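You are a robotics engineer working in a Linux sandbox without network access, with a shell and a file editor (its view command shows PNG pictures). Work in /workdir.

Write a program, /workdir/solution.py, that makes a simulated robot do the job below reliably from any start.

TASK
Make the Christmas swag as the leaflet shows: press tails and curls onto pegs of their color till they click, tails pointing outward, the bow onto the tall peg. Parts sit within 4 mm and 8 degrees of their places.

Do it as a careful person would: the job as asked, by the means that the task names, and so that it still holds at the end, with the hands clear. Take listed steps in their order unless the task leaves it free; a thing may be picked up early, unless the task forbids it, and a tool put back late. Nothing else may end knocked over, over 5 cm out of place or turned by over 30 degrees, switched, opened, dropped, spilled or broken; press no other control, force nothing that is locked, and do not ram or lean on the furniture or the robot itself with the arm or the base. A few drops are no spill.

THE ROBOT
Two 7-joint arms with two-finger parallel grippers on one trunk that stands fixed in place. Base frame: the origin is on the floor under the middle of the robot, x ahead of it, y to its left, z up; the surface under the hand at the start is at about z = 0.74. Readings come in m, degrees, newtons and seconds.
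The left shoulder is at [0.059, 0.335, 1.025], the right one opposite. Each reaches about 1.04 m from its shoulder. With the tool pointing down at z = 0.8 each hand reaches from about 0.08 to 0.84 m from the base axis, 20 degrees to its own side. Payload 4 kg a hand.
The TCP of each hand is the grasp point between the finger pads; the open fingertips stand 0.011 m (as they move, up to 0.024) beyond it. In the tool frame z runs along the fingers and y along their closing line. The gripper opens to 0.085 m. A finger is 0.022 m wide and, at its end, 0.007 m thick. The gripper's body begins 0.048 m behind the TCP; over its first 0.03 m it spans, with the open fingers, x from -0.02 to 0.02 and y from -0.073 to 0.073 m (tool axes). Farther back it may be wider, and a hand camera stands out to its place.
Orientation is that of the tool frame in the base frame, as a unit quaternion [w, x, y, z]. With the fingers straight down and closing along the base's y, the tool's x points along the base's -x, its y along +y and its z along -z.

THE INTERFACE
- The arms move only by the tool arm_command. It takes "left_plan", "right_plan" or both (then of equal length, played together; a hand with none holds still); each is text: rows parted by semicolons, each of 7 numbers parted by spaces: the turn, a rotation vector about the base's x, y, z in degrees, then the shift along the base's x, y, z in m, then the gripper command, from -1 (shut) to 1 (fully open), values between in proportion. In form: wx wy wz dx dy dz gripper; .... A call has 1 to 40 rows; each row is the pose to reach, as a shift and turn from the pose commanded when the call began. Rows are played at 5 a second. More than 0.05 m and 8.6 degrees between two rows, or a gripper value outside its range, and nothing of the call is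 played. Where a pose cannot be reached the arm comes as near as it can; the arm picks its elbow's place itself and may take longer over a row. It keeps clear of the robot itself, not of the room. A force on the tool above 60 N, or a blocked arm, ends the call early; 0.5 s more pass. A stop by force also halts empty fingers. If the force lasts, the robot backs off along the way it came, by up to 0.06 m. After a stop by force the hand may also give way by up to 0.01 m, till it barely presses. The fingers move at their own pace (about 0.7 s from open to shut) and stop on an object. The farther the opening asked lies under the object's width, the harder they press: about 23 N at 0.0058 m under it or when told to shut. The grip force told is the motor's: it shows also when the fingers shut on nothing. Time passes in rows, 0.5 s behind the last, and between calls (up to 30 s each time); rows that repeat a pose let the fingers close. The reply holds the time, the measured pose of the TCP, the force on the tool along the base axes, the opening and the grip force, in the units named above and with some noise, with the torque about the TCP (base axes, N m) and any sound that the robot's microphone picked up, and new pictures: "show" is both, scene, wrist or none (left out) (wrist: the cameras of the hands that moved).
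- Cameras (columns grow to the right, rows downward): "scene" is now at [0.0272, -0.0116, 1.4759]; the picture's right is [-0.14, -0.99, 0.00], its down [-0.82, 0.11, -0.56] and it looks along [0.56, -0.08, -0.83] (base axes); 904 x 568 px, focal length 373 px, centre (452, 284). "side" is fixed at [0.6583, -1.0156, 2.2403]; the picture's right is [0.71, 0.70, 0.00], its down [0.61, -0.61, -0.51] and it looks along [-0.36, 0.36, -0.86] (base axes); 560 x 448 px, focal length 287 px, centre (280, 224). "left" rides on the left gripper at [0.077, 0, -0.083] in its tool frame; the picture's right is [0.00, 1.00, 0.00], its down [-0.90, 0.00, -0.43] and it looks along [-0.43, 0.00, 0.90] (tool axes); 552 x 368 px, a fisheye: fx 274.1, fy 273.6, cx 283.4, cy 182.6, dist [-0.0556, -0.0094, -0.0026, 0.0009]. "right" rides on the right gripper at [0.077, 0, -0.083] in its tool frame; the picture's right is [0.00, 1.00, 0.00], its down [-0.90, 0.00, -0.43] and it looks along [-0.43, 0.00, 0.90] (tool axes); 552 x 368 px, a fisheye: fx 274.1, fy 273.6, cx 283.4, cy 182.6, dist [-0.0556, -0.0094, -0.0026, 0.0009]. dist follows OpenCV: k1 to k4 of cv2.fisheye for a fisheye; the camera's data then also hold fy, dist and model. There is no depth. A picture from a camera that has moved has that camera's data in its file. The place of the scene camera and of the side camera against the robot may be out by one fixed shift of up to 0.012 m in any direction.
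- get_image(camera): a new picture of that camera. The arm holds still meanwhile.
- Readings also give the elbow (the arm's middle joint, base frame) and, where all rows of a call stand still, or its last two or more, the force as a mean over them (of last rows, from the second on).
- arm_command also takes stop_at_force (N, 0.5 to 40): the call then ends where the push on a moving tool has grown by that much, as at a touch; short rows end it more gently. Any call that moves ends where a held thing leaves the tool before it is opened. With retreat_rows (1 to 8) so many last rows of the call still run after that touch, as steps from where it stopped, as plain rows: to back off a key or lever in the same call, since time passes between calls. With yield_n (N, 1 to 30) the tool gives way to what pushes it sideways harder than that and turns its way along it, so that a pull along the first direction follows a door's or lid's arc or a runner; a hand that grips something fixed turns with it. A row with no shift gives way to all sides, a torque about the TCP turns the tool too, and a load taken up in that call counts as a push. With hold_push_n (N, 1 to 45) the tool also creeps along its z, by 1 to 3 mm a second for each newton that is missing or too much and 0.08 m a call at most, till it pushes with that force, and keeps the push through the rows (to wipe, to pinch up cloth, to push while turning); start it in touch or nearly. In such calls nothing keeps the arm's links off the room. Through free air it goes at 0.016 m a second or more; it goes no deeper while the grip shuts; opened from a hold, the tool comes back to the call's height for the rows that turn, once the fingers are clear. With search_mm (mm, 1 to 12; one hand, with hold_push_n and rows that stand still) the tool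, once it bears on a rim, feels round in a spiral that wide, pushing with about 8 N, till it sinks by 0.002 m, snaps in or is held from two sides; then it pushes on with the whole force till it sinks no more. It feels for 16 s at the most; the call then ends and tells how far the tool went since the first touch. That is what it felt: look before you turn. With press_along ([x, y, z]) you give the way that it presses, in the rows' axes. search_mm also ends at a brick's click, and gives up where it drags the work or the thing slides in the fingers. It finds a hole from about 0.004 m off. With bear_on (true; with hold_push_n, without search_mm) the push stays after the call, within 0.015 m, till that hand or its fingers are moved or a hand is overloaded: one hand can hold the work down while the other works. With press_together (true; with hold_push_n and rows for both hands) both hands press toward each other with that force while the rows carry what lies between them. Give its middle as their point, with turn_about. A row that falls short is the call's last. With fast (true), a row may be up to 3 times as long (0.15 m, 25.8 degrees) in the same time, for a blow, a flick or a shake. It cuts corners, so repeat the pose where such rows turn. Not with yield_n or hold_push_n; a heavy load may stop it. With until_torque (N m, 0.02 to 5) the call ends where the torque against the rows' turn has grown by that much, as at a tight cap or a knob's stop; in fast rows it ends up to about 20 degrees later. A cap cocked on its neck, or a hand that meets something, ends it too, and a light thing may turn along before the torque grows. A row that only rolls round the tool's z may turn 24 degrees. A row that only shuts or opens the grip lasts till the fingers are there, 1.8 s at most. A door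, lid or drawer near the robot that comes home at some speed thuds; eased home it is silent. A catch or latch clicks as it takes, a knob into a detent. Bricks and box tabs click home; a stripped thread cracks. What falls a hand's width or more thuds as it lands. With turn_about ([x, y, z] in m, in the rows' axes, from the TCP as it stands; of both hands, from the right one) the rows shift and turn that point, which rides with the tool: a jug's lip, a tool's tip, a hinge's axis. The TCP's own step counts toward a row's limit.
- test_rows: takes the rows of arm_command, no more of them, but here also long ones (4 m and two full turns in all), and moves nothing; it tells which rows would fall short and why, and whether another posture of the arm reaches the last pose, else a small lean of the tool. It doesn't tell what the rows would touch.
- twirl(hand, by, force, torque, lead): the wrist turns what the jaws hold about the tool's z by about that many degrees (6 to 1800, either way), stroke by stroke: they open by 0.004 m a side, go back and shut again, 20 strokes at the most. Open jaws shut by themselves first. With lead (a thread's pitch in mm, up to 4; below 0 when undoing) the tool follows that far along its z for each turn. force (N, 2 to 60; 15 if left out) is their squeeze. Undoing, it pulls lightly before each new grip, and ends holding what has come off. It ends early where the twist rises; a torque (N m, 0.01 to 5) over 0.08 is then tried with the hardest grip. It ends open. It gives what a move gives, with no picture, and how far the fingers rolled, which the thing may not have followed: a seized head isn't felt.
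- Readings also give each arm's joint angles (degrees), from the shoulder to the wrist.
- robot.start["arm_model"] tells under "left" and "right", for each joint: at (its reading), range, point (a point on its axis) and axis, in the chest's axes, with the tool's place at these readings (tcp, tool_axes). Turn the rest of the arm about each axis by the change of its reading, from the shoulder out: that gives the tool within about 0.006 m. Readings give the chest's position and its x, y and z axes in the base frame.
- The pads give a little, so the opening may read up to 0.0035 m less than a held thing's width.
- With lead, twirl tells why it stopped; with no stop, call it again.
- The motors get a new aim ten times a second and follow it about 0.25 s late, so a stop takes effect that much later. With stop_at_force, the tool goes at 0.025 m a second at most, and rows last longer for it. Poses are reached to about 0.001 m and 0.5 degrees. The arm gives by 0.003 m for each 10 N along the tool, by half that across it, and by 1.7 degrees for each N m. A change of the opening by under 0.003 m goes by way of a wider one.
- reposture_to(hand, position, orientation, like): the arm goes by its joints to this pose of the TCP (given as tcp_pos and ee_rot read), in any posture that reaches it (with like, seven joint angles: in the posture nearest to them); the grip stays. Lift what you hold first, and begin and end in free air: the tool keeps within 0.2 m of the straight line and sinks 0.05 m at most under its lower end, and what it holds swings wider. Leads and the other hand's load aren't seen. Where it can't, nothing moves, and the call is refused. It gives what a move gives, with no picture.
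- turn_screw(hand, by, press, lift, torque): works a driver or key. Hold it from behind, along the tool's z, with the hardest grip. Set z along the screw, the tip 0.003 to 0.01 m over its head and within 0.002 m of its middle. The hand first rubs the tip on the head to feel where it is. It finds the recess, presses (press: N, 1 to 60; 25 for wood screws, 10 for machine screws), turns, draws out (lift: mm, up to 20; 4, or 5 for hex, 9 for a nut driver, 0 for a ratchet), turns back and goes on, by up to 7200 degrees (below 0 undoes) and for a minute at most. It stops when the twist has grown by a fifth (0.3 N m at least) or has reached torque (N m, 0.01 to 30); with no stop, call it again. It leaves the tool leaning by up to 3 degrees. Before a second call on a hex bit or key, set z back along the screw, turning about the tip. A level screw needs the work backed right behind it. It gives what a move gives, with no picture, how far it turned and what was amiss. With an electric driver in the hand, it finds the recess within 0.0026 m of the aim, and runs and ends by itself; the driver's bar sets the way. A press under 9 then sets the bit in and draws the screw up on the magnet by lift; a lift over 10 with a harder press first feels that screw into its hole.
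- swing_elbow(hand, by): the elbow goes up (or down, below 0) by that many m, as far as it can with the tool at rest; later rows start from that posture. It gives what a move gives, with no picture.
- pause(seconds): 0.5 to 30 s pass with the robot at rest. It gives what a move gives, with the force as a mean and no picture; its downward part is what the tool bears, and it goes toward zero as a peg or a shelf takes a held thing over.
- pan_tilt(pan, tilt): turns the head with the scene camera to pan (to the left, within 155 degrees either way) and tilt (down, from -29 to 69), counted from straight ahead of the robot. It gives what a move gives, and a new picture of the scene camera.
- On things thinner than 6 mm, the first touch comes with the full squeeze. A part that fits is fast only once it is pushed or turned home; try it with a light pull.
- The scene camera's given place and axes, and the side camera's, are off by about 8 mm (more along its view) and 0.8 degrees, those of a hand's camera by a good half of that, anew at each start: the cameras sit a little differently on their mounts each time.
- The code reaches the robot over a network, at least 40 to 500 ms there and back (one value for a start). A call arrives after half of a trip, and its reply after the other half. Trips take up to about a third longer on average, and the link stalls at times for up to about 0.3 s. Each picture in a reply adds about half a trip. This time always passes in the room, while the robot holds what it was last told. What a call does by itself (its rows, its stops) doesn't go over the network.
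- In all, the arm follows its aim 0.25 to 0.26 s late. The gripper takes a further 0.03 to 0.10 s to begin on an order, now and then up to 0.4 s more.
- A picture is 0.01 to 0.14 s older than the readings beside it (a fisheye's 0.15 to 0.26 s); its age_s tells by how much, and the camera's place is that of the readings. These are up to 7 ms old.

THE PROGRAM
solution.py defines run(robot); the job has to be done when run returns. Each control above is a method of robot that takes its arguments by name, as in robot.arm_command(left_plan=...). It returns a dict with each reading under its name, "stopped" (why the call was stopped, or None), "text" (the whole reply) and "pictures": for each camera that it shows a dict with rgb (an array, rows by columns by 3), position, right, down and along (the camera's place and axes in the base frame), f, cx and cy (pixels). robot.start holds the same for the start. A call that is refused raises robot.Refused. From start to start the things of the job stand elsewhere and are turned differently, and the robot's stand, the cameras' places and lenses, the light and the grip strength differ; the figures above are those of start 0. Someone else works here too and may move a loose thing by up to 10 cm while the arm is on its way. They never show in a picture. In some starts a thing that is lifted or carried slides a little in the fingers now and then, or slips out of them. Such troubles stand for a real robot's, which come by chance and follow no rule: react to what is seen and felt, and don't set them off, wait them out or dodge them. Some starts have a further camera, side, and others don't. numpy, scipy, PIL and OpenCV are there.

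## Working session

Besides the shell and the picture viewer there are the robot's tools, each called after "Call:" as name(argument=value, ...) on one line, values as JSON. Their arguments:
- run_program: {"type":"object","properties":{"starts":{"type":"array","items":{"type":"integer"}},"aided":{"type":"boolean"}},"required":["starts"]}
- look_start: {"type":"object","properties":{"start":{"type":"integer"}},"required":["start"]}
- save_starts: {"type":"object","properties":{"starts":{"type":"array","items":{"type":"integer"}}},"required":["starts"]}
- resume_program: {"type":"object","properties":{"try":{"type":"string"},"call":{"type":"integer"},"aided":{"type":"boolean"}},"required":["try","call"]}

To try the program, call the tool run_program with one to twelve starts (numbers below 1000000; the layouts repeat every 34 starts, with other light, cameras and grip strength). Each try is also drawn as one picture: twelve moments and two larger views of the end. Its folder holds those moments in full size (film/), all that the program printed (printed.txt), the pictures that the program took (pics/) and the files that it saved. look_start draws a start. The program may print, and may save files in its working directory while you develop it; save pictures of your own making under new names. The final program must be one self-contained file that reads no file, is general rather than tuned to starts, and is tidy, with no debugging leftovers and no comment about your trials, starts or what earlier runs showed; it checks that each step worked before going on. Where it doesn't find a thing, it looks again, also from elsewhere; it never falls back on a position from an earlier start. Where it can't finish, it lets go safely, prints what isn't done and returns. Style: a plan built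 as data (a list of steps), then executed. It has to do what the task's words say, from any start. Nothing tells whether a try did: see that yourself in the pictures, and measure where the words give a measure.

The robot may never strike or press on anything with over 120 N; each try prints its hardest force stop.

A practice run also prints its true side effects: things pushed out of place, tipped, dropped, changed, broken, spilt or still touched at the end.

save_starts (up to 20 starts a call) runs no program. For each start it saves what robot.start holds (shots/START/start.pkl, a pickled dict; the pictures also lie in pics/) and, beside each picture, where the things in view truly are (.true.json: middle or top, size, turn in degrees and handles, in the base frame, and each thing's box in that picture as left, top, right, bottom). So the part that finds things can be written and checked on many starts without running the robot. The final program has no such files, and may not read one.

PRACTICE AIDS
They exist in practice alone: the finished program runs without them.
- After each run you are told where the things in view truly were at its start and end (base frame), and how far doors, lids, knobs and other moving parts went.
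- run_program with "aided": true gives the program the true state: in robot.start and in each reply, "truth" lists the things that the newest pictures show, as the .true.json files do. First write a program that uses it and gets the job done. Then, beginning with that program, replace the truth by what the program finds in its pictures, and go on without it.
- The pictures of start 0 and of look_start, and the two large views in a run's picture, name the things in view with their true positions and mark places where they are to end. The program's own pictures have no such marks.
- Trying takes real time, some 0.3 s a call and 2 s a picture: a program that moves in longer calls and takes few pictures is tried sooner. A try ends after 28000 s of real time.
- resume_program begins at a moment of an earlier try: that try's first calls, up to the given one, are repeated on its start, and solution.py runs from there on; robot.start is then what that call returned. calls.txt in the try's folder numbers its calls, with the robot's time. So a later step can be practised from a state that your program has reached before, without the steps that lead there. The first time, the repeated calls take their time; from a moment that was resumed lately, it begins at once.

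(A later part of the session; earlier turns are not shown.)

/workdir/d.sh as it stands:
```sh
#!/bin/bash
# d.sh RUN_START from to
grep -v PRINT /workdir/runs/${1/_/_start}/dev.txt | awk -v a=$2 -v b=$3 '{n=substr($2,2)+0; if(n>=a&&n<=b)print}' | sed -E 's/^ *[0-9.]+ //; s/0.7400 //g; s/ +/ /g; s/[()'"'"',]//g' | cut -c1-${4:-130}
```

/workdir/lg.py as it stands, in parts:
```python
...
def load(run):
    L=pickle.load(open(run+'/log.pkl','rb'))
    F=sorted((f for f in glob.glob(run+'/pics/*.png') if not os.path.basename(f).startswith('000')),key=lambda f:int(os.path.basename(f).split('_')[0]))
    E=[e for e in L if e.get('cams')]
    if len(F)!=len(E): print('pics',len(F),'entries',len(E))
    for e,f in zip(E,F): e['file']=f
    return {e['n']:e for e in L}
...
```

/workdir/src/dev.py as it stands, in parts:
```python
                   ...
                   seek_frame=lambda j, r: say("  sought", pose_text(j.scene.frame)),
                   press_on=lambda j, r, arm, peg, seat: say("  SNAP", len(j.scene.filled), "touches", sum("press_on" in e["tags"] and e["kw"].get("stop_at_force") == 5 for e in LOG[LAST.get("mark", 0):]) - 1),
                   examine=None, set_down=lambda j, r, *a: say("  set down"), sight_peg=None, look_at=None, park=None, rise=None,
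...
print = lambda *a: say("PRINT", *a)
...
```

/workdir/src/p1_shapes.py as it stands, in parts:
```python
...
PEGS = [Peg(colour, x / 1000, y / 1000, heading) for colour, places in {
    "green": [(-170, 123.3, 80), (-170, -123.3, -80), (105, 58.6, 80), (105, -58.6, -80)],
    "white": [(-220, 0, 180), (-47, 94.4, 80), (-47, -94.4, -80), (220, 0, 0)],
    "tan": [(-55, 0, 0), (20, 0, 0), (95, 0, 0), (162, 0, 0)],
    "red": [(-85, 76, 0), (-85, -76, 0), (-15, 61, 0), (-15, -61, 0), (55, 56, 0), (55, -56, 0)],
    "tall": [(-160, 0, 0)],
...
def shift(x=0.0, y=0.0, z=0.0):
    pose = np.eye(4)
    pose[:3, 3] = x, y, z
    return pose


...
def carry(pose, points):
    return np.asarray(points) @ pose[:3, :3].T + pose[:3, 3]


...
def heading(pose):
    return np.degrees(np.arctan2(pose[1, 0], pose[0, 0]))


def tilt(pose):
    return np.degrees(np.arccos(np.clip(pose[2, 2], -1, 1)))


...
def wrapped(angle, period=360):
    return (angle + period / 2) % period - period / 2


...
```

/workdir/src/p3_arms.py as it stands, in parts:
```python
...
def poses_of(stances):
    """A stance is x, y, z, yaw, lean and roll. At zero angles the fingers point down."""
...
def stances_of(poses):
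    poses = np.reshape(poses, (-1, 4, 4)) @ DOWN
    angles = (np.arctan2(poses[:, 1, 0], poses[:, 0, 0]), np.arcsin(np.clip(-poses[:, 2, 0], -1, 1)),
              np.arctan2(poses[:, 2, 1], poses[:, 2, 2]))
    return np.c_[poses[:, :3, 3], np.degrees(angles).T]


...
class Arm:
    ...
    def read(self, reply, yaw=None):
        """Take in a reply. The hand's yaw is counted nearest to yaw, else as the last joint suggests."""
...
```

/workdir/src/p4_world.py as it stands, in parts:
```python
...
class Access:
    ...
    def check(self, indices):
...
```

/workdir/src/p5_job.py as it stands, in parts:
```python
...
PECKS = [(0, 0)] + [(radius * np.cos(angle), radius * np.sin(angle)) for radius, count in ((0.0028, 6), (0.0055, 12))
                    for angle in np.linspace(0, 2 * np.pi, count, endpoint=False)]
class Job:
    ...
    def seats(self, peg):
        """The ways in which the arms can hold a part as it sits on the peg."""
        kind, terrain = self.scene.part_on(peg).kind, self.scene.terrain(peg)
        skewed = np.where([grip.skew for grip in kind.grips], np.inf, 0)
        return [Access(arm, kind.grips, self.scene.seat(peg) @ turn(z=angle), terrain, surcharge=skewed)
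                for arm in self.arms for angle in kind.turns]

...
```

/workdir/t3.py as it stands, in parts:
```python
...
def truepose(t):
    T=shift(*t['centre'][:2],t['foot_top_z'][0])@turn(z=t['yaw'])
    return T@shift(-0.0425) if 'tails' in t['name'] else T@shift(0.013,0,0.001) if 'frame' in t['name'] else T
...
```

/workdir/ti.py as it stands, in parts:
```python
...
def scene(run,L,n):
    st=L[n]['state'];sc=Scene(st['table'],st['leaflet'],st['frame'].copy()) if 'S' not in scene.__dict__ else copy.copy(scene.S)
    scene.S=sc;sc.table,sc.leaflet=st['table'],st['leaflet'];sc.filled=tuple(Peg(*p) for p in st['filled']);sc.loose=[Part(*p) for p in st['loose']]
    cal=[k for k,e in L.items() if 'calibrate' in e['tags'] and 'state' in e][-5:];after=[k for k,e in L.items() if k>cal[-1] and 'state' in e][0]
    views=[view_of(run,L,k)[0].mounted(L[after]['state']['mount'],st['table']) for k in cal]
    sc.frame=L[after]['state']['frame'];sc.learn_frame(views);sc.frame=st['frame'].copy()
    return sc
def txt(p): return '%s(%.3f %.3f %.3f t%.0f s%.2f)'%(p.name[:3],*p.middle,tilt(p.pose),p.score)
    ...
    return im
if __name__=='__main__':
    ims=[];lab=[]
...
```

```bash
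cd /workdir && for s in 0 2; do echo == $s; ./d.sh 014_$s 60 2000 150 | grep -v "STEP\|  frame\| frame True\|held\|touches 1$" | grep -v "choose.*sk 0 $" | head -70; done
```

```text
== 0
#70 stock 19 short {}
#88 frame None 0.5177 -0.0894 y-88.8 t0 0.0003 -0.0000 0.0004 y0.2 t2
#92 frame None 0.5177 -0.0894 y-88.8 t0 0.0003 -0.0000 0.0004 y0.2 t2
#97 SNAP 1 touches 3
#109 frame None 0.5177 -0.0894 y-88.8 t0 0.0006 -0.0000 0.0001 y-0.7 t0
#114 frame None 0.5190 -0.0872 y-88.4 t0 0.0011 -0.0000 0.0003 y-4.6 t0
#121 choose l dot0.5178 0.3737 y-173.5 t0 s0.92 c11.6 tw [182. 158.] ln -0.0 -0.0 sk 0 STAGE 0.3584 0.2096 y135.0 t0
#134 set down
#141 SETBACK the dotted tail has been moved
#144 SETBACK the dotted tail is no longer where it was
#149 stock 17 short {}
#169 frame None 0.5197 -0.0870 y-88.3 t0 0.0001 -0.0000 -0.0006 y0.1 t0
#173 frame None 0.5197 -0.0870 y-88.3 t0 0.0001 -0.0000 -0.0006 y0.1 t0
#177 frame None 0.5197 -0.0870 y-88.3 t0 0.0001 -0.0000 -0.0006 y0.1 t0
#181 frame None 0.5197 -0.0870 y-88.3 t0 0.0001 -0.0000 -0.0006 y0.1 t0
#185 SNAP 3 touches 5
#217 SNAP 4 touches 4
#231 frame None 0.5196 -0.0860 y-88.0 t0 -0.0008 -0.0000 -0.0007 y-0.5 t1
#236 frame None 0.5203 -0.0828 y-88.0 t0 -0.0008 -0.0000 -0.0007 y-0.5 t1
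#256 frame None 0.5210 -0.0818 y-87.9 t0 0.0001 -0.0000 -0.0001 y0.1 t1
#293 SNAP 7 touches 5
#295 choose r red0.5975 -0.3776 y72.1 t0 s0.85 c8.3 tw [ 80. 188.] ln 15.0 15.0 sk 0 STAGE 0.3620 0.3760 y45.0 t0
#309 set down
#321 frame None 0.5215 -0.0811 y-87.8 t0 -0.0019 -0.0000 0.0003 y0.3 t1
#326 frame None 0.5212 -0.0819 y-87.8 t0 -0.0019 -0.0000 0.0003 y0.3 t1
#376 frame None 0.5205 -0.0820 y-87.7 t0 -0.0000 0.0000 0.0009 y-7.5 t0
#381 frame None 0.5208 -0.0807 y-87.7 t0 -0.0000 0.0000 0.0009 y-7.5 t0
#397 frame None 0.5208 -0.0807 y-87.7 t0 0.0007 0.0000 -0.0003 y-0.2 t0
#402 frame None 0.5208 -0.0804 y-87.7 t0 0.0007 0.0000 -0.0003 y-0.2 t0
#458 SNAP 14 touches 5
#471 frame None 0.5223 -0.0792 y-87.4 t0 -0.0000 -0.0024 -0.0005 y-9.8 t0
#475 frame None 0.5223 -0.0792 y-87.4 t0 -0.0000 -0.0024 -0.0005 y-9.8 t0
#479 frame None 0.5223 -0.0792 y-87.4 t0 -0.0000 -0.0024 -0.0005 y-9.8 t0
#483 frame None 0.5223 -0.0792 y-87.4 t0 -0.0000 -0.0024 -0.0005 y-9.8 t0
#487 frame None 0.5223 -0.0792 y-87.4 t0 -0.0000 -0.0024 -0.0005 y-9.8 t0
#491 frame None 0.5223 -0.0792 y-87.4 t0 -0.0000 -0.0024 -0.0005 y-9.8 t0
#495 SNAP 15 touches 6
#508 frame None 0.5220 -0.0787 y-87.4 t0 -0.0012 0.0000 0.0000 y0.3 t1
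#512 frame None 0.5220 -0.0787 y-87.4 t0 -0.0012 0.0000 0.0000 y0.3 t1
#516 frame None 0.5220 -0.0787 y-87.4 t0 -0.0012 0.0000 0.0000 y0.3 t1
#520 frame None 0.5220 -0.0787 y-87.4 t0 -0.0012 0.0000 0.0000 y0.3 t1
#524 frame None 0.5220 -0.0787 y-87.4 t0 -0.0012 0.0000 0.0000 y0.3 t1
#528 frame None 0.5220 -0.0787 y-87.4 t0 -0.0012 0.0000 0.0000 y0.3 t1
#532 SNAP 16 touches 6
#534 choose r red0.7067 -0.5810 y-4.9 t0 s0.86 c16.9 tw [162. 140.] ln 15.0 15.0 sk 0 STAGE 0.4200 -0.5680 y0.0 t0
#547 set down
#550 choose l red0.3635 0.3764 y46.9 t0 s0.84 c17.2 tw [219. 218.] ln -0.0 -0.0 sk 0 STAGE 0.6700 0.4100 y45.0 t0
#563 set down
#566 choose r red0.4219 -0.5692 y0.2 t0 s0.86 c16.0 tw [147. 147.] ln -0.0 -0.0 sk 0 STAGE 0.4200 -0.5680 y0.0 t0
#579 set down
#582 choose l red0.6713 0.4086 y43.9 t0 s0.84 c16.0 tw [127. 128.] ln -0.0 -0.0 sk 0 STAGE 0.6700 0.4100 y45.0 t0
#595 set down
#598 choose r red0.4220 -0.5690 y0.0 t0 s0.86 c16.0 tw [147. 147.] ln -0.0 -0.0 sk 0 STAGE 0.4200 -0.5680 y0.0 t0
#611 set down
#614 choose l red0.6697 0.4107 y45.0 t0 s0.85 c16.0 tw [128. 128.] ln -0.0 -0.0 sk 0 STAGE 0.6700 0.4100 y45.0 t0
#627 set down
#630 choose r red0.4220 -0.5700 y-0.0 t0 s0.86 c16.0 tw [147. 147.] ln -0.0 -0.0 sk 0 STAGE 0.4200 -0.5680 y0.0 t0
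#643 set down
#646 choose l red0.6703 0.4112 y44.8 t0 s0.84 c16.0 tw [128. 128.] ln -0.0 -0.0 sk 0 STAGE 0.6700 0.4100 y45.0 t0
#659 set down
#659 SETBACK no part comes to a place from which it can be mounted
#663 choose r red0.4213 -0.5704 y-179.8 t0 s0.86 c16.0 tw [237. 237.] ln -0.0 -0.0 sk 0 STAGE 0.4200 -0.5680 y180.0 t0
#676 set down
#679 choose l red0.6699 0.4097 y45.8 t0 s0.85 c16.0 tw [129. 128.] ln -0.0 -0.0 sk 0 STAGE 0.6700 0.4100 y45.0 t0
#692 set down
#695 choose r red0.4208 -0.5677 y0.2 t0 s0.86 c16.0 tw [147. 147.] ln -0.0 -0.0 sk 0 STAGE 0.4200 -0.5680 y0.0 t0
#708 set down
#711 choose l red0.6699 0.4098 y44.1 t0 s0.84 c16.0 tw [127. 128.] ln -0.0 -0.0 sk 0 STAGE 0.6700 0.4100 y45.0 t0
#724 set down
#727 choose r red0.4216 -0.5692 y179.6 t0 s0.86 c16.0 tw [238. 237.] ln -0.0 -0.0 sk 0 STAGE 0.4200 -0.5680 y180.0 t0
== 2
#69 stock 19 short {}
#153 frame None 0.4208 0.0640 y75.4 t0 0.0004 -0.0000 -0.0014 y-1.3 t1
#158 frame None 0.4215 0.0640 y75.4 t0 0.0004 -0.0000 -0.0014 y-1.3 t1
#177 frame None 0.4192 0.0665 y75.8 t0 -0.0001 -0.0000 -0.0013 y-1.3 t1
#194 frame None 0.4192 0.0665 y75.8 t0 0.0031 -0.0000 0.0003 y-1.0 t0
#199 frame None 0.4176 0.0670 y75.9 t0 0.0031 -0.0000 0.0003 y-1.0 t0
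#206 choose r str0.2282 -0.3251 y-6.0 t0 s0.95 c8.8 tw [186. 118.] ln -20.0 -20.0 sk 0 STAGE 0.3896 -0.5264 y45.0 t0
#219 set down
#231 frame None 0.4176 0.0670 y75.9 t0 0.0034 -0.0000 -0.0020 y-5.4 t0
#236 frame None 0.4161 0.0694 y75.9 t0 0.0034 -0.0000 -0.0020 y-5.4 t0
#294 frame None 0.4156 0.0682 y76.0 t0 0.0000 -0.0000 0.0006 y-0.3 t1
#298 frame None 0.4156 0.0682 y76.0 t0 0.0000 -0.0000 0.0006 y-0.3 t1
#302 SNAP 11 touches 3
#313 frame None 0.4156 0.0682 y76.0 t0 0.0008 -0.0000 -0.0007 y-0.1 t1
#318 frame None 0.4153 0.0682 y76.0 t0 0.0008 -0.0000 -0.0007 y-0.1 t1
#388 frame False 0.4162 0.0722 y76.0 t0 0.0001 0.0005 0.0004 y0.2 t0
#392 frame None 0.4162 0.0722 y76.0 t0 0.0001 0.0005 0.0004 y0.2 t0
#396 frame None 0.4162 0.0722 y76.0 t0 0.0001 0.0005 0.0004 y0.2 t0
#400 frame None 0.4162 0.0722 y76.0 t0 0.0001 0.0005 0.0004 y0.2 t0
#404 frame None 0.4162 0.0722 y76.0 t0 0.0001 0.0005 0.0004 y0.2 t0
#408 frame None 0.4162 0.0722 y76.0 t0 0.0001 0.0005 0.0004 y0.2 t0
#412 SNAP 16 touches 6
#414 choose r red0.7563 -0.3480 y31.5 t0 s0.85 c16.9 tw [143. 118.] ln 15.0 15.0 sk 0 STAGE 0.5160 -0.4020 y45.0 t0
#427 set down
#429 choose r red0.7517 -0.4562 y159.1 t0 s0.83 c17.0 tw [192. 169.] ln 15.0 15.0 sk 0 STAGE 0.6980 -0.4460 y180.0 t0
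#442 set down
#444 choose r red0.5165 -0.4024 y45.1 t0 s0.83 c16.0 tw [217. 214.] ln -0.0 -0.0 sk 0 STAGE 0.4720 -0.4120 y45.0 t0
#457 set down
#459 choose r red0.6970 -0.4467 y0.3 t0 s0.85 c16.0 tw [260. 260.] ln -0.0 -0.0 sk 0 STAGE 0.6600 -0.4440 y0.0 t0
#472 set down
#474 choose r red0.4713 -0.4112 y45.5 t0 s0.83 c16.0 tw [214. 213.] ln -0.0 -0.0 sk 0 STAGE 0.4420 -0.4160 y45.0 t0
#487 set down
#489 choose r red0.6599 -0.4416 y179.9 t0 s0.84 c16.0 tw [170. 170.] ln -0.0 -0.0 sk 0 STAGE 0.6360 -0.4400 y180.0 t0
#502 set down
#504 choose r red0.4420 -0.4159 y45.0 t0 s0.84 c16.0 tw [123. 122.] ln -0.0 -0.0 sk 0 STAGE 0.4180 -0.4180 y45.0 t0
#517 set down
#519 choose r red0.6353 -0.4393 y0.4 t0 s0.83 c16.0 tw [169. 170.] ln -0.0 -0.0 sk 0 STAGE 0.6160 -0.4360 y0.0 t0
#532 set down
#532 SETBACK no part comes to a place from which it can be mounted
#535 choose r red0.4193 -0.4184 y44.3 t0 s0.81 c16.0 tw [123. 132.] ln -0.0 -0.0 sk 0 STAGE 0.4620 -0.3560 y45.0 t0
#548 set down
#550 choose r red0.6150 -0.4361 y-0.5 t0 s0.82 c16.0 tw [170. 170.] ln -0.0 -0.0 sk 0 STAGE 0.6420 -0.4420 y0.0 t0
#563 set down
#565 choose r red0.4634 -0.3547 y-134.7 t0 s0.84 c16.0 tw [222. 212.] ln -0.0 -0.0 sk 0 STAGE 0.4260 -0.4180 y-135.0 t0
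#578 set down
#580 choose r red0.6423 -0.4424 y179.8 t0 s0.83 c16.0 tw [170. 170.] ln -0.0 -0.0 sk 0 STAGE 0.6220 -0.4380 y180.0 t0
#593 set down
#595 choose r red0.4259 -0.4153 y44.6 t0 s0.84 c16.0 tw [123. 132.] ln -0.0 -0.0 sk 0 STAGE 0.4700 -0.3540 y45.0 t0
#608 set down
#610 choose r red0.6231 -0.4383 y179.4 t0 s0.84 c16.0 tw [170. 170.] ln -0.0 -0.0 sk 0 STAGE 0.6500 -0.4420 y180.0 t0
#623 set down
#625 choose r red0.4715 -0.3547 y-135.1 t0 s0.84 c16.0 tw [222. 212.] ln -0.0 -0.0 sk 0 STAGE 0.4260 -0.4180 y-135.0 t0
#638 set down
#640 choose r red0.6486 -0.4420 y0.0 t0 s0.82 c16.0 tw [170. 170.] ln -0.0 -0.0 sk 0 STAGE 0.6220 -0.4380 y0.0 t0
#653 set down
#653 SETBACK no part comes to a place from which it can be mounted
#656 choose r red0.4252 -0.4177 y44.8 t0 s0.84 c16.0 tw [122. 132.] ln -0.0 -0.0 sk 0 STAGE 0.4680 -0.3540 y45.0 t0
#669 set down
#671 choose r red0.6218 -0.4384 y179.9 t0 s0.84 c16.0 tw [170. 170.] ln -0.0 -0.0 sk 0 STAGE 0.6480 -0.4420 y180.0 t0
#684 set down
#686 choose r red0.4698 -0.3548 y45.2 t0 s0.83 c16.0 tw [132. 122.] ln -0.0 -0.0 sk 0 STAGE 0.4260 -0.4180 y45.0 t0
#699 set down
#701 choose r red0.6468 -0.4417 y0.2 t0 s0.83 c16.0 tw [170. 170.] ln -0.0 -0.0 sk 0 STAGE 0.6240 -0.4380 y0.0 t0
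#714 set down
#716 choose r red0.4271 -0.4198 y44.6 t0 s0.83 c16.0 tw [212. 222.] ln -0.0 -0.0 sk 0 STAGE 0.4700 -0.3540 y45.0 t0
#729 set down
#731 choose r red0.6248 -0.4394 y-0.3 t0 s0.82 c16.0 tw [170. 170.] ln -0.0 -0.0 sk 0 STAGE 0.6500 -0.4420 y0.0 t0
#744 set down
#746 choose r red0.4697 -0.3537 y45.5 t0 s0.84 c16.0 tw [132. 122.] ln -0.0 -0.0 sk 0 STAGE 0.4260 -0.4180 y45.0 t0
#759 set down
```

```bash
cd /workdir && grep -n "choose" runs/013_start22/dev.txt | grep dot -c; grep -n "choose" runs/013_start22/dev.txt | tail -12 | cut -c1-170; grep -n "skew [1-9-]" runs/01[0-3]*/dev.txt | cut -c1-200; grep -n -A8 "^def tail_grips\|^def approach" src_013/p4_world.py
```

```text
0
61: 480.2 #193   choose 4 right (0.6745 -0.2492 0.7400 y171.3 t0) sc0.82 cost2.0 twist [107. 139.] lean -0.0 -0.0 skew 0 
62: 487.2 #195   choose 1 right (0.6759 -0.2490 0.7400 y172.8 t0) sc0.84 cost2.0 twist [105. 139.] lean -0.0 -0.0 skew 0 
70: 531.3 #220   choose 3 right (0.6692 -0.4113 0.7400 y82.1 t0) sc0.61 cost2.1 twist [196. 235.] lean -0.0 0.0 skew 0 
71: 538.5 #222   choose 1 right (0.6664 -0.4349 0.7400 y93.0 t0) sc0.59 cost2.1 twist [183. 235.] lean -0.0 0.0 skew 0 
75: 557.4 #229   choose 3 right (0.5167 -0.2177 0.7400 y23.5 t0) sc0.82 cost2.1 twist [186. 235.] lean -0.0 0.0 skew 0 
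76: 563.3 #231   choose 1 right (0.5169 -0.2178 0.7400 y24.1 t0) sc0.85 cost2.1 twist [185. 235.] lean 0.0 0.0 skew 0 
108: 708.0 #260   choose 1 right (0.8318 -0.1623 0.7400 y-50.4 t0) sc0.83 cost6.9 twist [146.  23.] lean 30.0 30.0 skew 0 
109: 712.9 #262   choose 1 right (0.8323 -0.1624 0.7400 y-50.4 t0) sc0.91 cost6.9 twist [146.  23.] lean 30.0 30.0 skew 0 
115: 745.1 #280   choose 4 left (0.2815 0.5563 0.7400 y-1.8 t0) sc0.90 cost2.1 twist [317. 238.] lean 10.0 10.0 skew 0 
116: 761.8 #285   choose 1 left (0.2819 0.5561 0.7400 y-1.7 t0) sc0.90 cost2.1 twist [318. 238.] lean 10.0 10.0 skew 0 
141: 960.2 #397   choose 4 left (0.5898 0.3115 0.7400 y135.3 t0) sc0.00 cost1.3 twist [133. 238.] lean 10.0 10.0 skew 0 
142: 964.8 #399   choose 1 left (0.5986 0.3032 0.7400 y134.8 t0) sc0.94 cost1.3 twist [134. 238.] lean 10.0 10.0 skew 0 
runs/012_start22/dev.txt:138:1775.1 #611   choose 1 left (0.2706 0.7578 0.7400 y-37.1 t0) sc0.87 cost14.9 twist [309. 300.] lean 34.0 40.0 skew 30 STAGE (0.4176 0.6004 0.7400 y-45.0 t0)
runs/012_start22/dev.txt:139:1813.6 #614   choose 1 left (0.2710 0.7577 0.7400 y-37.0 t0) sc0.89 cost14.9 twist [310. 300.] lean 34.0 40.0 skew 30 STAGE (0.4176 0.6004 0.7400 y-45.0 t0)
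runs/012_start22/dev.txt:149:2140.5 #703   choose 1 left (0.2710 0.7577 0.7400 y-37.0 t0) sc0.89 cost14.9 twist [310. 300.] lean 34.0 40.0 skew 30 STAGE (0.4176 0.6004 0.7400 y-45.0 t0)
runs/012_start22/dev.txt:150:2175.3 #705   choose 1 left (0.2708 0.7577 0.7400 y-36.9 t0) sc0.89 cost14.9 twist [310. 300.] lean 34.0 40.0 skew 30 STAGE (0.4176 0.6004 0.7400 y-45.0 t0)
runs/012_start22/dev.txt:162:2489.6 #795   choose 1 left (0.2708 0.7577 0.7400 y-36.9 t0) sc0.89 cost14.9 twist [310. 300.] lean 34.0 40.0 skew 30 STAGE (0.4176 0.6004 0.7400 y-45.0 t0)
runs/012_start22/dev.txt:163:2524.4 #797   choose 1 left (0.2710 0.7578 0.7400 y-37.1 t0) sc0.89 cost14.9 twist [309. 300.] lean 34.0 40.0 skew 30 STAGE (0.4176 0.6004 0.7400 y-45.0 t0)
runs/012_start22/dev.txt:173:2862.2 #886   choose 1 left (0.2710 0.7578 0.7400 y-37.1 t0) sc0.89 cost14.9 twist [309. 300.] lean 34.0 40.0 skew 30 STAGE (0.4176 0.6004 0.7400 y-45.0 t0)
runs/012_start22/dev.txt:174:2897.1 #888   choose 1 left (0.2709 0.7577 0.7400 y-37.0 t0) sc0.89 cost14.9 twist [310. 300.] lean 34.0 40.0 skew 30 STAGE (0.4176 0.6004 0.7400 y-45.0 t0)
runs/012_start22/dev.txt:184:3221.5 #977   choose 1 left (0.2709 0.7577 0.7400 y-37.0 t0) sc0.89 cost14.9 twist [310. 300.] lean 34.0 40.0 skew 30 STAGE (0.4176 0.6004 0.7400 y-45.0 t0)
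runs/012_start22/dev.txt:185:3256.3 #979   choose 1 left (0.2709 0.7576 0.7400 y-36.9 t0) sc0.89 cost14.9 twist [310. 300.] lean 34.0 40.0 skew 30 STAGE (0.4176 0.6004 0.7400 y-45.0 t0)
runs/012_start22/dev.txt:195:3577.7 #1068   choose 1 left (0.2709 0.7576 0.7400 y-36.9 t0) sc0.89 cost14.9 twist [310. 300.] lean 34.0 40.0 skew 30 STAGE (0.4176 0.6004 0.7400 y-45.0 t0)
runs/012_start22/dev.txt:196:3612.6 #1070   choose 1 left (0.2707 0.7577 0.7400 y-36.9 t0) sc0.89 cost14.9 twist [310. 300.] lean 34.0 40.0 skew 30 STAGE (0.4176 0.6004 0.7400 y-45.0 t0)
runs/013_start0/dev.txt:44: 385.2 #167   choose 2 right (0.2879 0.3679 0.7400 y-5.6 t0) sc0.92 cost4.1 twist [ 71. 119.] lean 10.0 10.0 skew 10 STAGE (0.3360 -0.1370 0.7400 y-90.0 t0)
runs/013_start0/dev.txt:45: 404.1 #171   choose 1 right (0.2888 0.3684 0.7400 y-5.5 t0) sc0.91 cost4.1 twist [ 71. 119.] lean 10.0 10.0 skew 10 STAGE (0.3360 -0.1370 0.7400 y-90.0 t0)
9:def tail_grips():
10-    """Across the socket's tube, with the pads just short of the ribbon."""
11-    return [Grip(shift(0.003, 0, 0.028) @ turn(y=lean) @ shift(-0.011, 0, 0.005 + 0.00026 * max(0, -lean))
12-                 @ turn(z=yaw) @ DOWN, 0.016, yaw / 100 + max(0, lean) / 40 + abs(skew) / 6, skew)
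13-            for lean in range(-40, 41, 10) for yaw in (0, 180) for skew in (0, 10, -10, 20, -20, 30, -30)]
14-
15-
16-def curl_grips():
17-    """Round the top of the rolls, from any side."""
--
247:def approach(grip):
248-    """The tool's pose, in the part's axes, in which the fingers close."""
249-    return shift(z=0.022 + 0.0004 * abs(grip.skew)) @ turn(x=grip.skew) @ shift(z=-0.022) @ grip.pose
250-
251-
252-def grip_costs(arm, grips, pose, terrain, spread=None):
253-    """For a part at this pose, the cost and the hand's yaw of each grip: to let go, or with a spread to pick up."""
254-    poses = pose @ np.array([grip.pose if spread is None else approach(grip) for grip in grips])
255-    stances = arm.in_range(stances_of(poses))
```

```bash
cd /workdir && cat > t15.py <<'E'
from ti import *
class R: pass
def job_at(name,n):
    run='runs/'+name.replace('_','_start');L=load(run);r=R();r.start=pickle.load(open('shots/%d/start.pkl'%(int(name.split('_')[1])%34),'rb'));job=Job(r)
    k=max(k for k,e in L.items() if k<=n and 'state' in e);job.scene=scene(run,L,k)
    for a in job.arms: a.read(L[n])
    return job,L,run
if __name__=='__main__':
  for nm,n in(('014_0',550),('014_2',429),('014_4',500)):
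    job,L,run=job_at(nm,n);sc=job.scene;print([txt(p) for p in sc.loose],len(sc.filled))
    sc.filled=tuple(PEGS[:16])
    for a in job.seats(PEGS[16]):
        c0=np.isfinite(a.costs).sum();a.check(np.arange(len(a.grips)));ok=np.nonzero(np.isfinite(a.costs))[0]
        print(a.arm.name,c0,len(ok),[(stances_of(a.grips[i].pose)[0,3:5].round().tolist(),round(a.costs[i],1)) for i in ok[:6]])
E
python3 t15.py
```

```text
['bow(0.845 -0.390 0.790 t0 s0.73)', 'red(0.362 0.376 0.784 t0 s0.00)', 'red(0.420 -0.568 0.785 t0 s0.00)'] 16
left 88 0 []
left 88 0 []
left 88 0 []
left 88 0 []
right 168 0 []
right 168 0 []
right 168 0 []
right 168 0 []
pics 242 entries 241
['red(0.751 -0.455 0.785 t0 s0.83)', 'bow(0.733 -0.208 0.790 t0 s0.77)', 'red(0.516 -0.401 0.785 t0 s0.00)'] 16
left 176 0 []
left 176 0 []
left 176 0 []
left 176 0 []
right 140 0 []
right 140 0 []
right 140 0 []
right 140 0 []
['bow(0.881 -0.321 0.790 t0 s0.71)'] 17
left 144 2 [([90.0, -0.0], np.float64(5.8)), ([-90.0, -0.0], np.float64(4.0))]
left 144 2 [([0.0, -0.0], np.float64(5.8)), ([180.0, -0.0], np.float64(4.0))]
left 144 2 [([90.0, -0.0], np.float64(4.0)), ([-90.0, -0.0], np.float64(5.8))]
left 144 2 [([0.0, -0.0], np.float64(4.0)), ([180.0, -0.0], np.float64(5.8))]
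right 148 2 [([90.0, -0.0], np.float64(6.2)), ([-90.0, -0.0], np.float64(4.0))]
right 148 2 [([0.0, -0.0], np.float64(6.2)), ([180.0, -0.0], np.float64(4.0))]
right 148 2 [([90.0, -0.0], np.float64(4.0)), ([-90.0, -0.0], np.float64(6.2))]
right 148 2 [([0.0, -0.0], np.float64(4.0)), ([180.0, -0.0], np.float64(6.2))]
```

```bash
cd /workdir && for s in 1 3 4 13 7; do echo == $s; ./d.sh 014_$s 60 2000 150 | grep -v "STEP\|  frame\| frame True\|frame None\|held w\|touches 1$" | grep -v "choose.*sk 0 $" | head -40; done; for s in 0 1 2 3 4 7 13 22; do echo $s; python3 tr.py 014_$s 0 2000 2>/dev/null | head -0; done; cat tr.py
```

```text
== 1
#70 stock 20 short {}
#100 SNAP 1 touches 4
#123 choose l dot0.2355 0.3891 y1.3 t0 s0.92 c7.8 tw [170. 166.] ln -20.0 -20.0 sk 0 STAGE 0.3650 0.4360 y0.0 t0
#137 set down
#164 !! arm_command stopped in row 8 left hand: the held thing left the tool; the commanded pose is now the measured one None []
#164 SETBACK the dotted tail slipped out of the fingers
#168 stock 17 short {}
#387 SNAP 14 touches 5
#460 SNAP 17 touches 5
#497 frame False 0.4815 0.0360 y-88.1 t0 -0.0000 -0.0018 -0.0006 y0.3 t0
#500 sought 0.4815 0.0360 y-88.1 t0
== 3
#67 stock 19 short {}
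#89 SETBACK the dotted tail has been moved
#92 SETBACK the dotted tail is no longer where it was
#95 stock 18 short {}
#209 choose l red0.5362 -0.2124 y-96.2 t0 s0.86 c6.1 tw [227. 249.] ln 15.0 15.0 sk 0 STAGE 0.4540 0.5640 y0.0 t0
#225 set down
#266 SNAP 8 touches 6
#332 identify [jut] [0.737 0.455] jut0.7345 0.4546 y-141.1 t0 s0.77
#394 frame False 0.4732 0.0785 y-88.8 t0 0.0000 0.0019 0.0004 y-0.1 t0
#443 SNAP 16 touches 6
#445 choose r red0.8913 -0.3434 y-173.7 t0 s0.87 c10.9 tw [172. 171.] ln 30.0 30.0 sk 0 STAGE 0.6240 -0.4020 y180.0 t0
#458 set down
#511 frame False 0.4683 0.0852 y-88.6 t0 -0.0013 0.0000 -0.0011 y-0.0 t0
#513 sought 0.4683 0.0852 y-88.6 t0
== 4
#61 stock 19 short {}
#73 SETBACK the dotted tail met something above its peg
#80 set down
#82 stock 19 short {}
#99 SETBACK the dotted tail sits badly in the fingers
#106 set down
#136 SNAP 1 touches 7
#177 SETBACK the dotted tail has been moved
#180 SETBACK the dotted tail is no longer where it was
#184 stock 16 short {}
#265 choose l red0.4652 -0.2497 y-168.0 t0 s0.85 c6.3 tw [154. 254.] ln 15.0 15.0 sk 0 STAGE 0.4740 0.5340 y0.0 t0
#281 set down
#369 SNAP 11 touches 4
#454 frame False 0.5354 0.0395 y-88.7 t0 -0.0005 -0.0020 -0.0008 y0.0 t0
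#458 frame False 0.5354 0.0395 y-88.7 t0 -0.0005 -0.0020 -0.0008 y0.0 t0
#462 SNAP 16 touches 2
#504 choose r bow0.8813 -0.3211 y86.6 t0 s0.89 c9.1 tw [186. 115.] ln 30.0 30.0 sk 0 STAGE 0.7460 -0.4280 y135.0 t0
#517 set down
#531 frame False 0.5358 0.0423 y-89.0 t0 -0.0007 0.0000 -0.0017 y-0.1 t0
#533 sought 0.5123 0.0601 y-88.7 t0
== 13
#80 identify [bow] [0.471 0.53 ] dot0.4655 0.5243 y72.5 t0 s0.90
#88 identify [bow] [0.286 0.56 ] dot0.2722 0.5448 y-18.3 t0 s0.88
#98 identify [bow] [0.286 0.365] dot0.2933 0.3691 y-147.8 t0 s0.93
#106 identify [bow] [0.411 0.34 ] dot0.3972 0.3376 y-6.9 t0 s0.91
#125 identify [bow] [0.401 0.337] dot0.3972 0.3376 y-6.9 t0 s0.91
#141 identify [bow] [0.758 0.153]
#149 identify [bow] [0.663 0.148]
#154 stock 19 short {}
#261 SNAP 5 touches 3
#300 choose r red0.5173 -0.3362 y15.5 t0 s0.85 c4.1 tw [254. 234.] ln -0.0 -0.0 sk 0 STAGE 0.4100 -0.5920 y0.0 t0
#313 set down
#346 SNAP 8 touches 4
#497 choose r red0.7379 -0.6530 y103.7 t0 s0.84 c9.4 tw [154. 118.] ln 15.0 15.0 sk 0 STAGE 0.5320 -0.5480 y135.0 t0
#510 set down
#532 choose r red0.7802 -0.5654 y107.3 t0 s0.85 c9.5 tw [174. 187.] ln 15.0 15.0 sk 0 STAGE 0.5300 -0.5480 y90.0 t0
#545 set down
#576 frame False 0.4045 -0.0401 y-84.4 t0 -0.0000 -0.0037 0.0004 y0.0 t0
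#579 sought 0.4045 -0.0401 y-84.4 t0
== 7
#65 stock 19 short {}
#196 choose l red0.5903 -0.2101 y121.0 t0 s0.85 c7.8 tw [149. 319.] ln 15.0 15.0 sk 0 STAGE 0.4780 0.5920 y0.0 t0
#212 set down
#351 SNAP 14 touches 2
0
1
2
3
4
7
13
22
# tr.py RUN from to : changes of the true poses of loose things, with where the hand was
from lg import *
run='runs/'+sys.argv[1].replace('_','_start');L=load(run);known=[];a,b=int(sys.argv[2]),int(sys.argv[3])
for n,e in L.items():
    for t in e.get('truth') or []:
        c=np.array(t['centre'])
        if not any(k['name']==t['name'] and np.linalg.norm(c-k['centre'])<0.0025 and abs(wrapped(k['yaw']-t['yaw']))<3 for k in known):
            known.append(t)
            h='left' if 'left_plan' in e.get('kw',{}) else 'right'
            if a<=n<=b and c[2]<0.80 and 'kw' in e: print(n,'%.0f'%e['clock'],t['name'][:8],t['centre'],t['yaw'],t.get('tilt',0),'| hand',h[0],e.get(h+'_tcp_pos'),e['tags'][1:3])
```

```bash
cd /workdir && cat > er.py <<'E'
# er.py RUN_START... : at the last look before the first peck of each press, belief against truth
from lg import *
def tp(t):
    T=truepose(t)
    return T
for nm in sys.argv[1:]:
    run='runs/'+nm.replace('_','_start');L=pickle.load(open(run+'/log.pkl','rb'));print('==',nm)
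    i=0
    while i<len(L):
        if 'press_on' not in L[i]['tags']: i+=1;continue
        j=i
        while j<len(L) and 'press_on' in L[j]['tags']: j+=1
        seg=L[i:j];i=j
        pk=[k for k,e in enumerate(seg) if e['kw'].get('stop_at_force')==6];n=len(pk)
        if not pk: print(seg[0]['n'],'no peck');continue
        e=seg[pk[0]-1];st=e['state'];h=st['arm']
        nxt=[x for x in L[e['n']+1:] if 'state' in x][0]['state']
        tool=poses_of(stances_of(st['tool']))[0];d=seg[pk[0]];q=d[h+'_ee_rot'];T=shift(*d[h+'_tcp_pos']);T[:3,:3]=Rotation.from_quat([*q[1:],q[0]]).as_matrix()
        hold=nxt['hold'] or st['hold'];P=st['tool']@hold[1]
        tr=e.get('truth') or [];fr=[t for t in tr if 'frame' in t['name']]
        me=[t for t in tr if 'frame' not in t['name'] and np.linalg.norm(np.array(t['centre'])-carry(P,(0.0425,0,0.017) if 'tail' in hold[0] else (0,0,0.039)))<0.02]
        peg=PEGS[len(st['filled'])];s='%d %s %s n%d'%(e['n'],h[0],hold[0][:3],n)
        if me:
            c=carry(P,(0.0425,0,0.017) if 'tail' in hold[0] else (0,0,0.039));dv=st['tool'][:3,:3].T@(np.array(me[0]['centre'])-c)*1000
            s+=' part err(tool) %s yaw %.0f tilt %s/%.0f'%(dv.round(1),wrapped(me[0]['yaw']-heading(P),360 if 'tail' in hold[0] else 90),me[0].get('tilt',0),tilt(P))
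        if fr:
            F=truepose(fr[0]);B=nxt['frame'];s+=' frame err %s %.1f'%(((F[:2,3]-B[:2,3])*1000).round(1),wrapped(heading(F)-heading(B)))
        if n>1: s+=' peck(tool) %s'%(st['tool'][:3,:3].T@np.r_[PECKS[min(n,19)-1],0]*1000)[:2].round(1)
        print(s)
E
python3 er.py 014_0 014_3 014_4
```

```text
== 014_0
83 l dot n3 part err(tool) [ 0.1 -0.5  0. ] yaw 1 tilt 0/0 frame err [0.5 0.4] -0.2 peck(tool) [ 1.  -2.6]
114 l dot n1 part err(tool) [ 0.7  2.2 -0.8] yaw -4 tilt 1/1 frame err [-0.6  0.3] 0.4
165 r dot n5 part err(tool) [-0.3 -0.2 -0.1] yaw 1 tilt 0/1 frame err [-1.2  0. ] 0.3 peck(tool) [-2.8  0.4]
200 l dot n4 part err(tool) [ 2.1 -0.7 -0.6] yaw -0 tilt 4/1 frame err [-0.4  1.3] -0.5 peck(tool) [-0.7 -2.7]
236 r str n1 part err(tool) [-0.5 -1.1 -0.1] yaw 1 tilt 0/1 frame err [ 0.1 -0.2] 0.0
256 r str n1 part err(tool) [-0.4  1.2 -0.1] yaw -0 tilt 0/0 frame err [-0.6 -0.2] -0.1
273 r str n5 part err(tool) [-0.7  0.8 -0.5] yaw 1 tilt 0/0 frame err [-1.7 -0.1] -0.2 peck(tool) [-2.7 -0.6]
326 r str n1 part err(tool) [ 0.1  1.6 -0.8] yaw -0 tilt 1/0 frame err [-0.8  0.9] -0.2
344 l jut n1 part err(tool) [ 1.3 -0.1 -0.3] yaw -0 tilt 0/1 frame err [-0.6  0.3] -0.7
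361 l jut n1 part err(tool) [-0.7  0.2 -0.2] yaw 0 tilt 0/1 frame err [-0.1  1. ] -0.3
381 l jut n1 part err(tool) [-0.1 -0.6 -0.3] yaw -0 tilt 1/0 frame err [-0.3  0.7] -0.3
402 l jut n1 part err(tool) [-1.  -0.6 -0.1] yaw -2 tilt 1/1 frame err [-0.3  0.4] -0.3
421 r red n1 frame err [-0.8  0.3] -0.4
438 r red n5 part err(tool) [-0.9  0.8 -0.6] yaw -1 tilt 0/0 frame err [-0.6  0.8] -0.4 peck(tool) [-2.8 -0.1]
471 r red n6 frame err [-0.8  0.2] -0.6 peck(tool) [-2.4 -1.5]
508 r red n6 part err(tool) [-0.3 -0.8 -0.2] yaw -2 tilt 0/1 frame err [-0.5 -0.3] -0.6 peck(tool) [-2.4 -1.5]
== 014_3
80 l dot n1 part err(tool) [ 0.7  0.2 -1. ] yaw 1 tilt 0/0 frame err [-0.2  0.6] 0.4
109 l dot n1 part err(tool) [ 0.4 -0.3 -0.2] yaw 1 tilt 1/0 frame err [0.6 0.4] 0.3
127 l dot n1 part err(tool) [ 0.4  0.2 -0.4] yaw 0 tilt 1/0 frame err [ 0.5 -0. ] 0.1
145 l dot n1 part err(tool) [ 1.1  0.3 -0.5] yaw 0 tilt 0/1 frame err [-0.1  0.1] 0.4
166 l str n1 part err(tool) [ 0.8  0.7 -0.7] yaw -1 tilt 1/1 frame err [-0.2 -0.3] 0.4
184 r str n1 part err(tool) [ 0.5  1.8 -0.6] yaw 1 tilt 1/0 frame err [ 0.2 -0.4] 0.3
202 r str n1 part err(tool) [ 0.6 -1.  -0.7] yaw 1 tilt 1/0 frame err [ 1.6 -0.5] 0.2
242 r str n6 part err(tool) [ 1.5 -0.3 -1.1] yaw 1 tilt 1/1 frame err [ 0.7 -1.2] 0.2 peck(tool) [2.4 1.5]
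280 l jut n1 part err(tool) [1.3 0.5 0.3] yaw -0 tilt 0/0 frame err [0.4 0.7] -0.6
297 l jut n1 part err(tool) [-0.8  0.5 -0.5] yaw -0 tilt 1/1 frame err [-0.1  0.9] -0.4
317 l jut n1 part err(tool) [-1.5  0.6 -0. ] yaw -0 tilt 0/0 frame err [0.3 0.8] -0.3
344 l jut n1 part err(tool) [0.9 0.9 0.2] yaw -0 tilt 1/1 frame err [ 0.3 -0. ] -0.2
361 l red n1 part err(tool) [ 0.5  0.6 -0.3] yaw -0 tilt 0/1 frame err [0.  0.2] -0.3
379 r red n1 part err(tool) [ 1.1  3.3 -0.4] yaw -0 tilt 0/0 frame err [ 0.  -0.5] -0.2
399 r red n1 part err(tool) [-0.3  1.9 -0.7] yaw -0 tilt 0/0 frame err [ 0.1 -1. ] -0.1
419 r red n6 frame err [ 0.7 -0.9] -0.3 peck(tool) [-2.4 -1.5]
474 r red n1 frame err [ 0.3 -1.2] -0.4
494 r red n1 frame err [-0.  -0.2] -0.4Traceback (most recent call last):
  File "/workdir/er.py", line 17, in <module>
    nxt=[x for x in L[e['n']+1:] if 'state' in x][0]['state']
        ~~~~~~~~~~~~~~~~~~~~~~~~~~~~~~~~~~~~~~~~~^^^
IndexError: list index out of range
```

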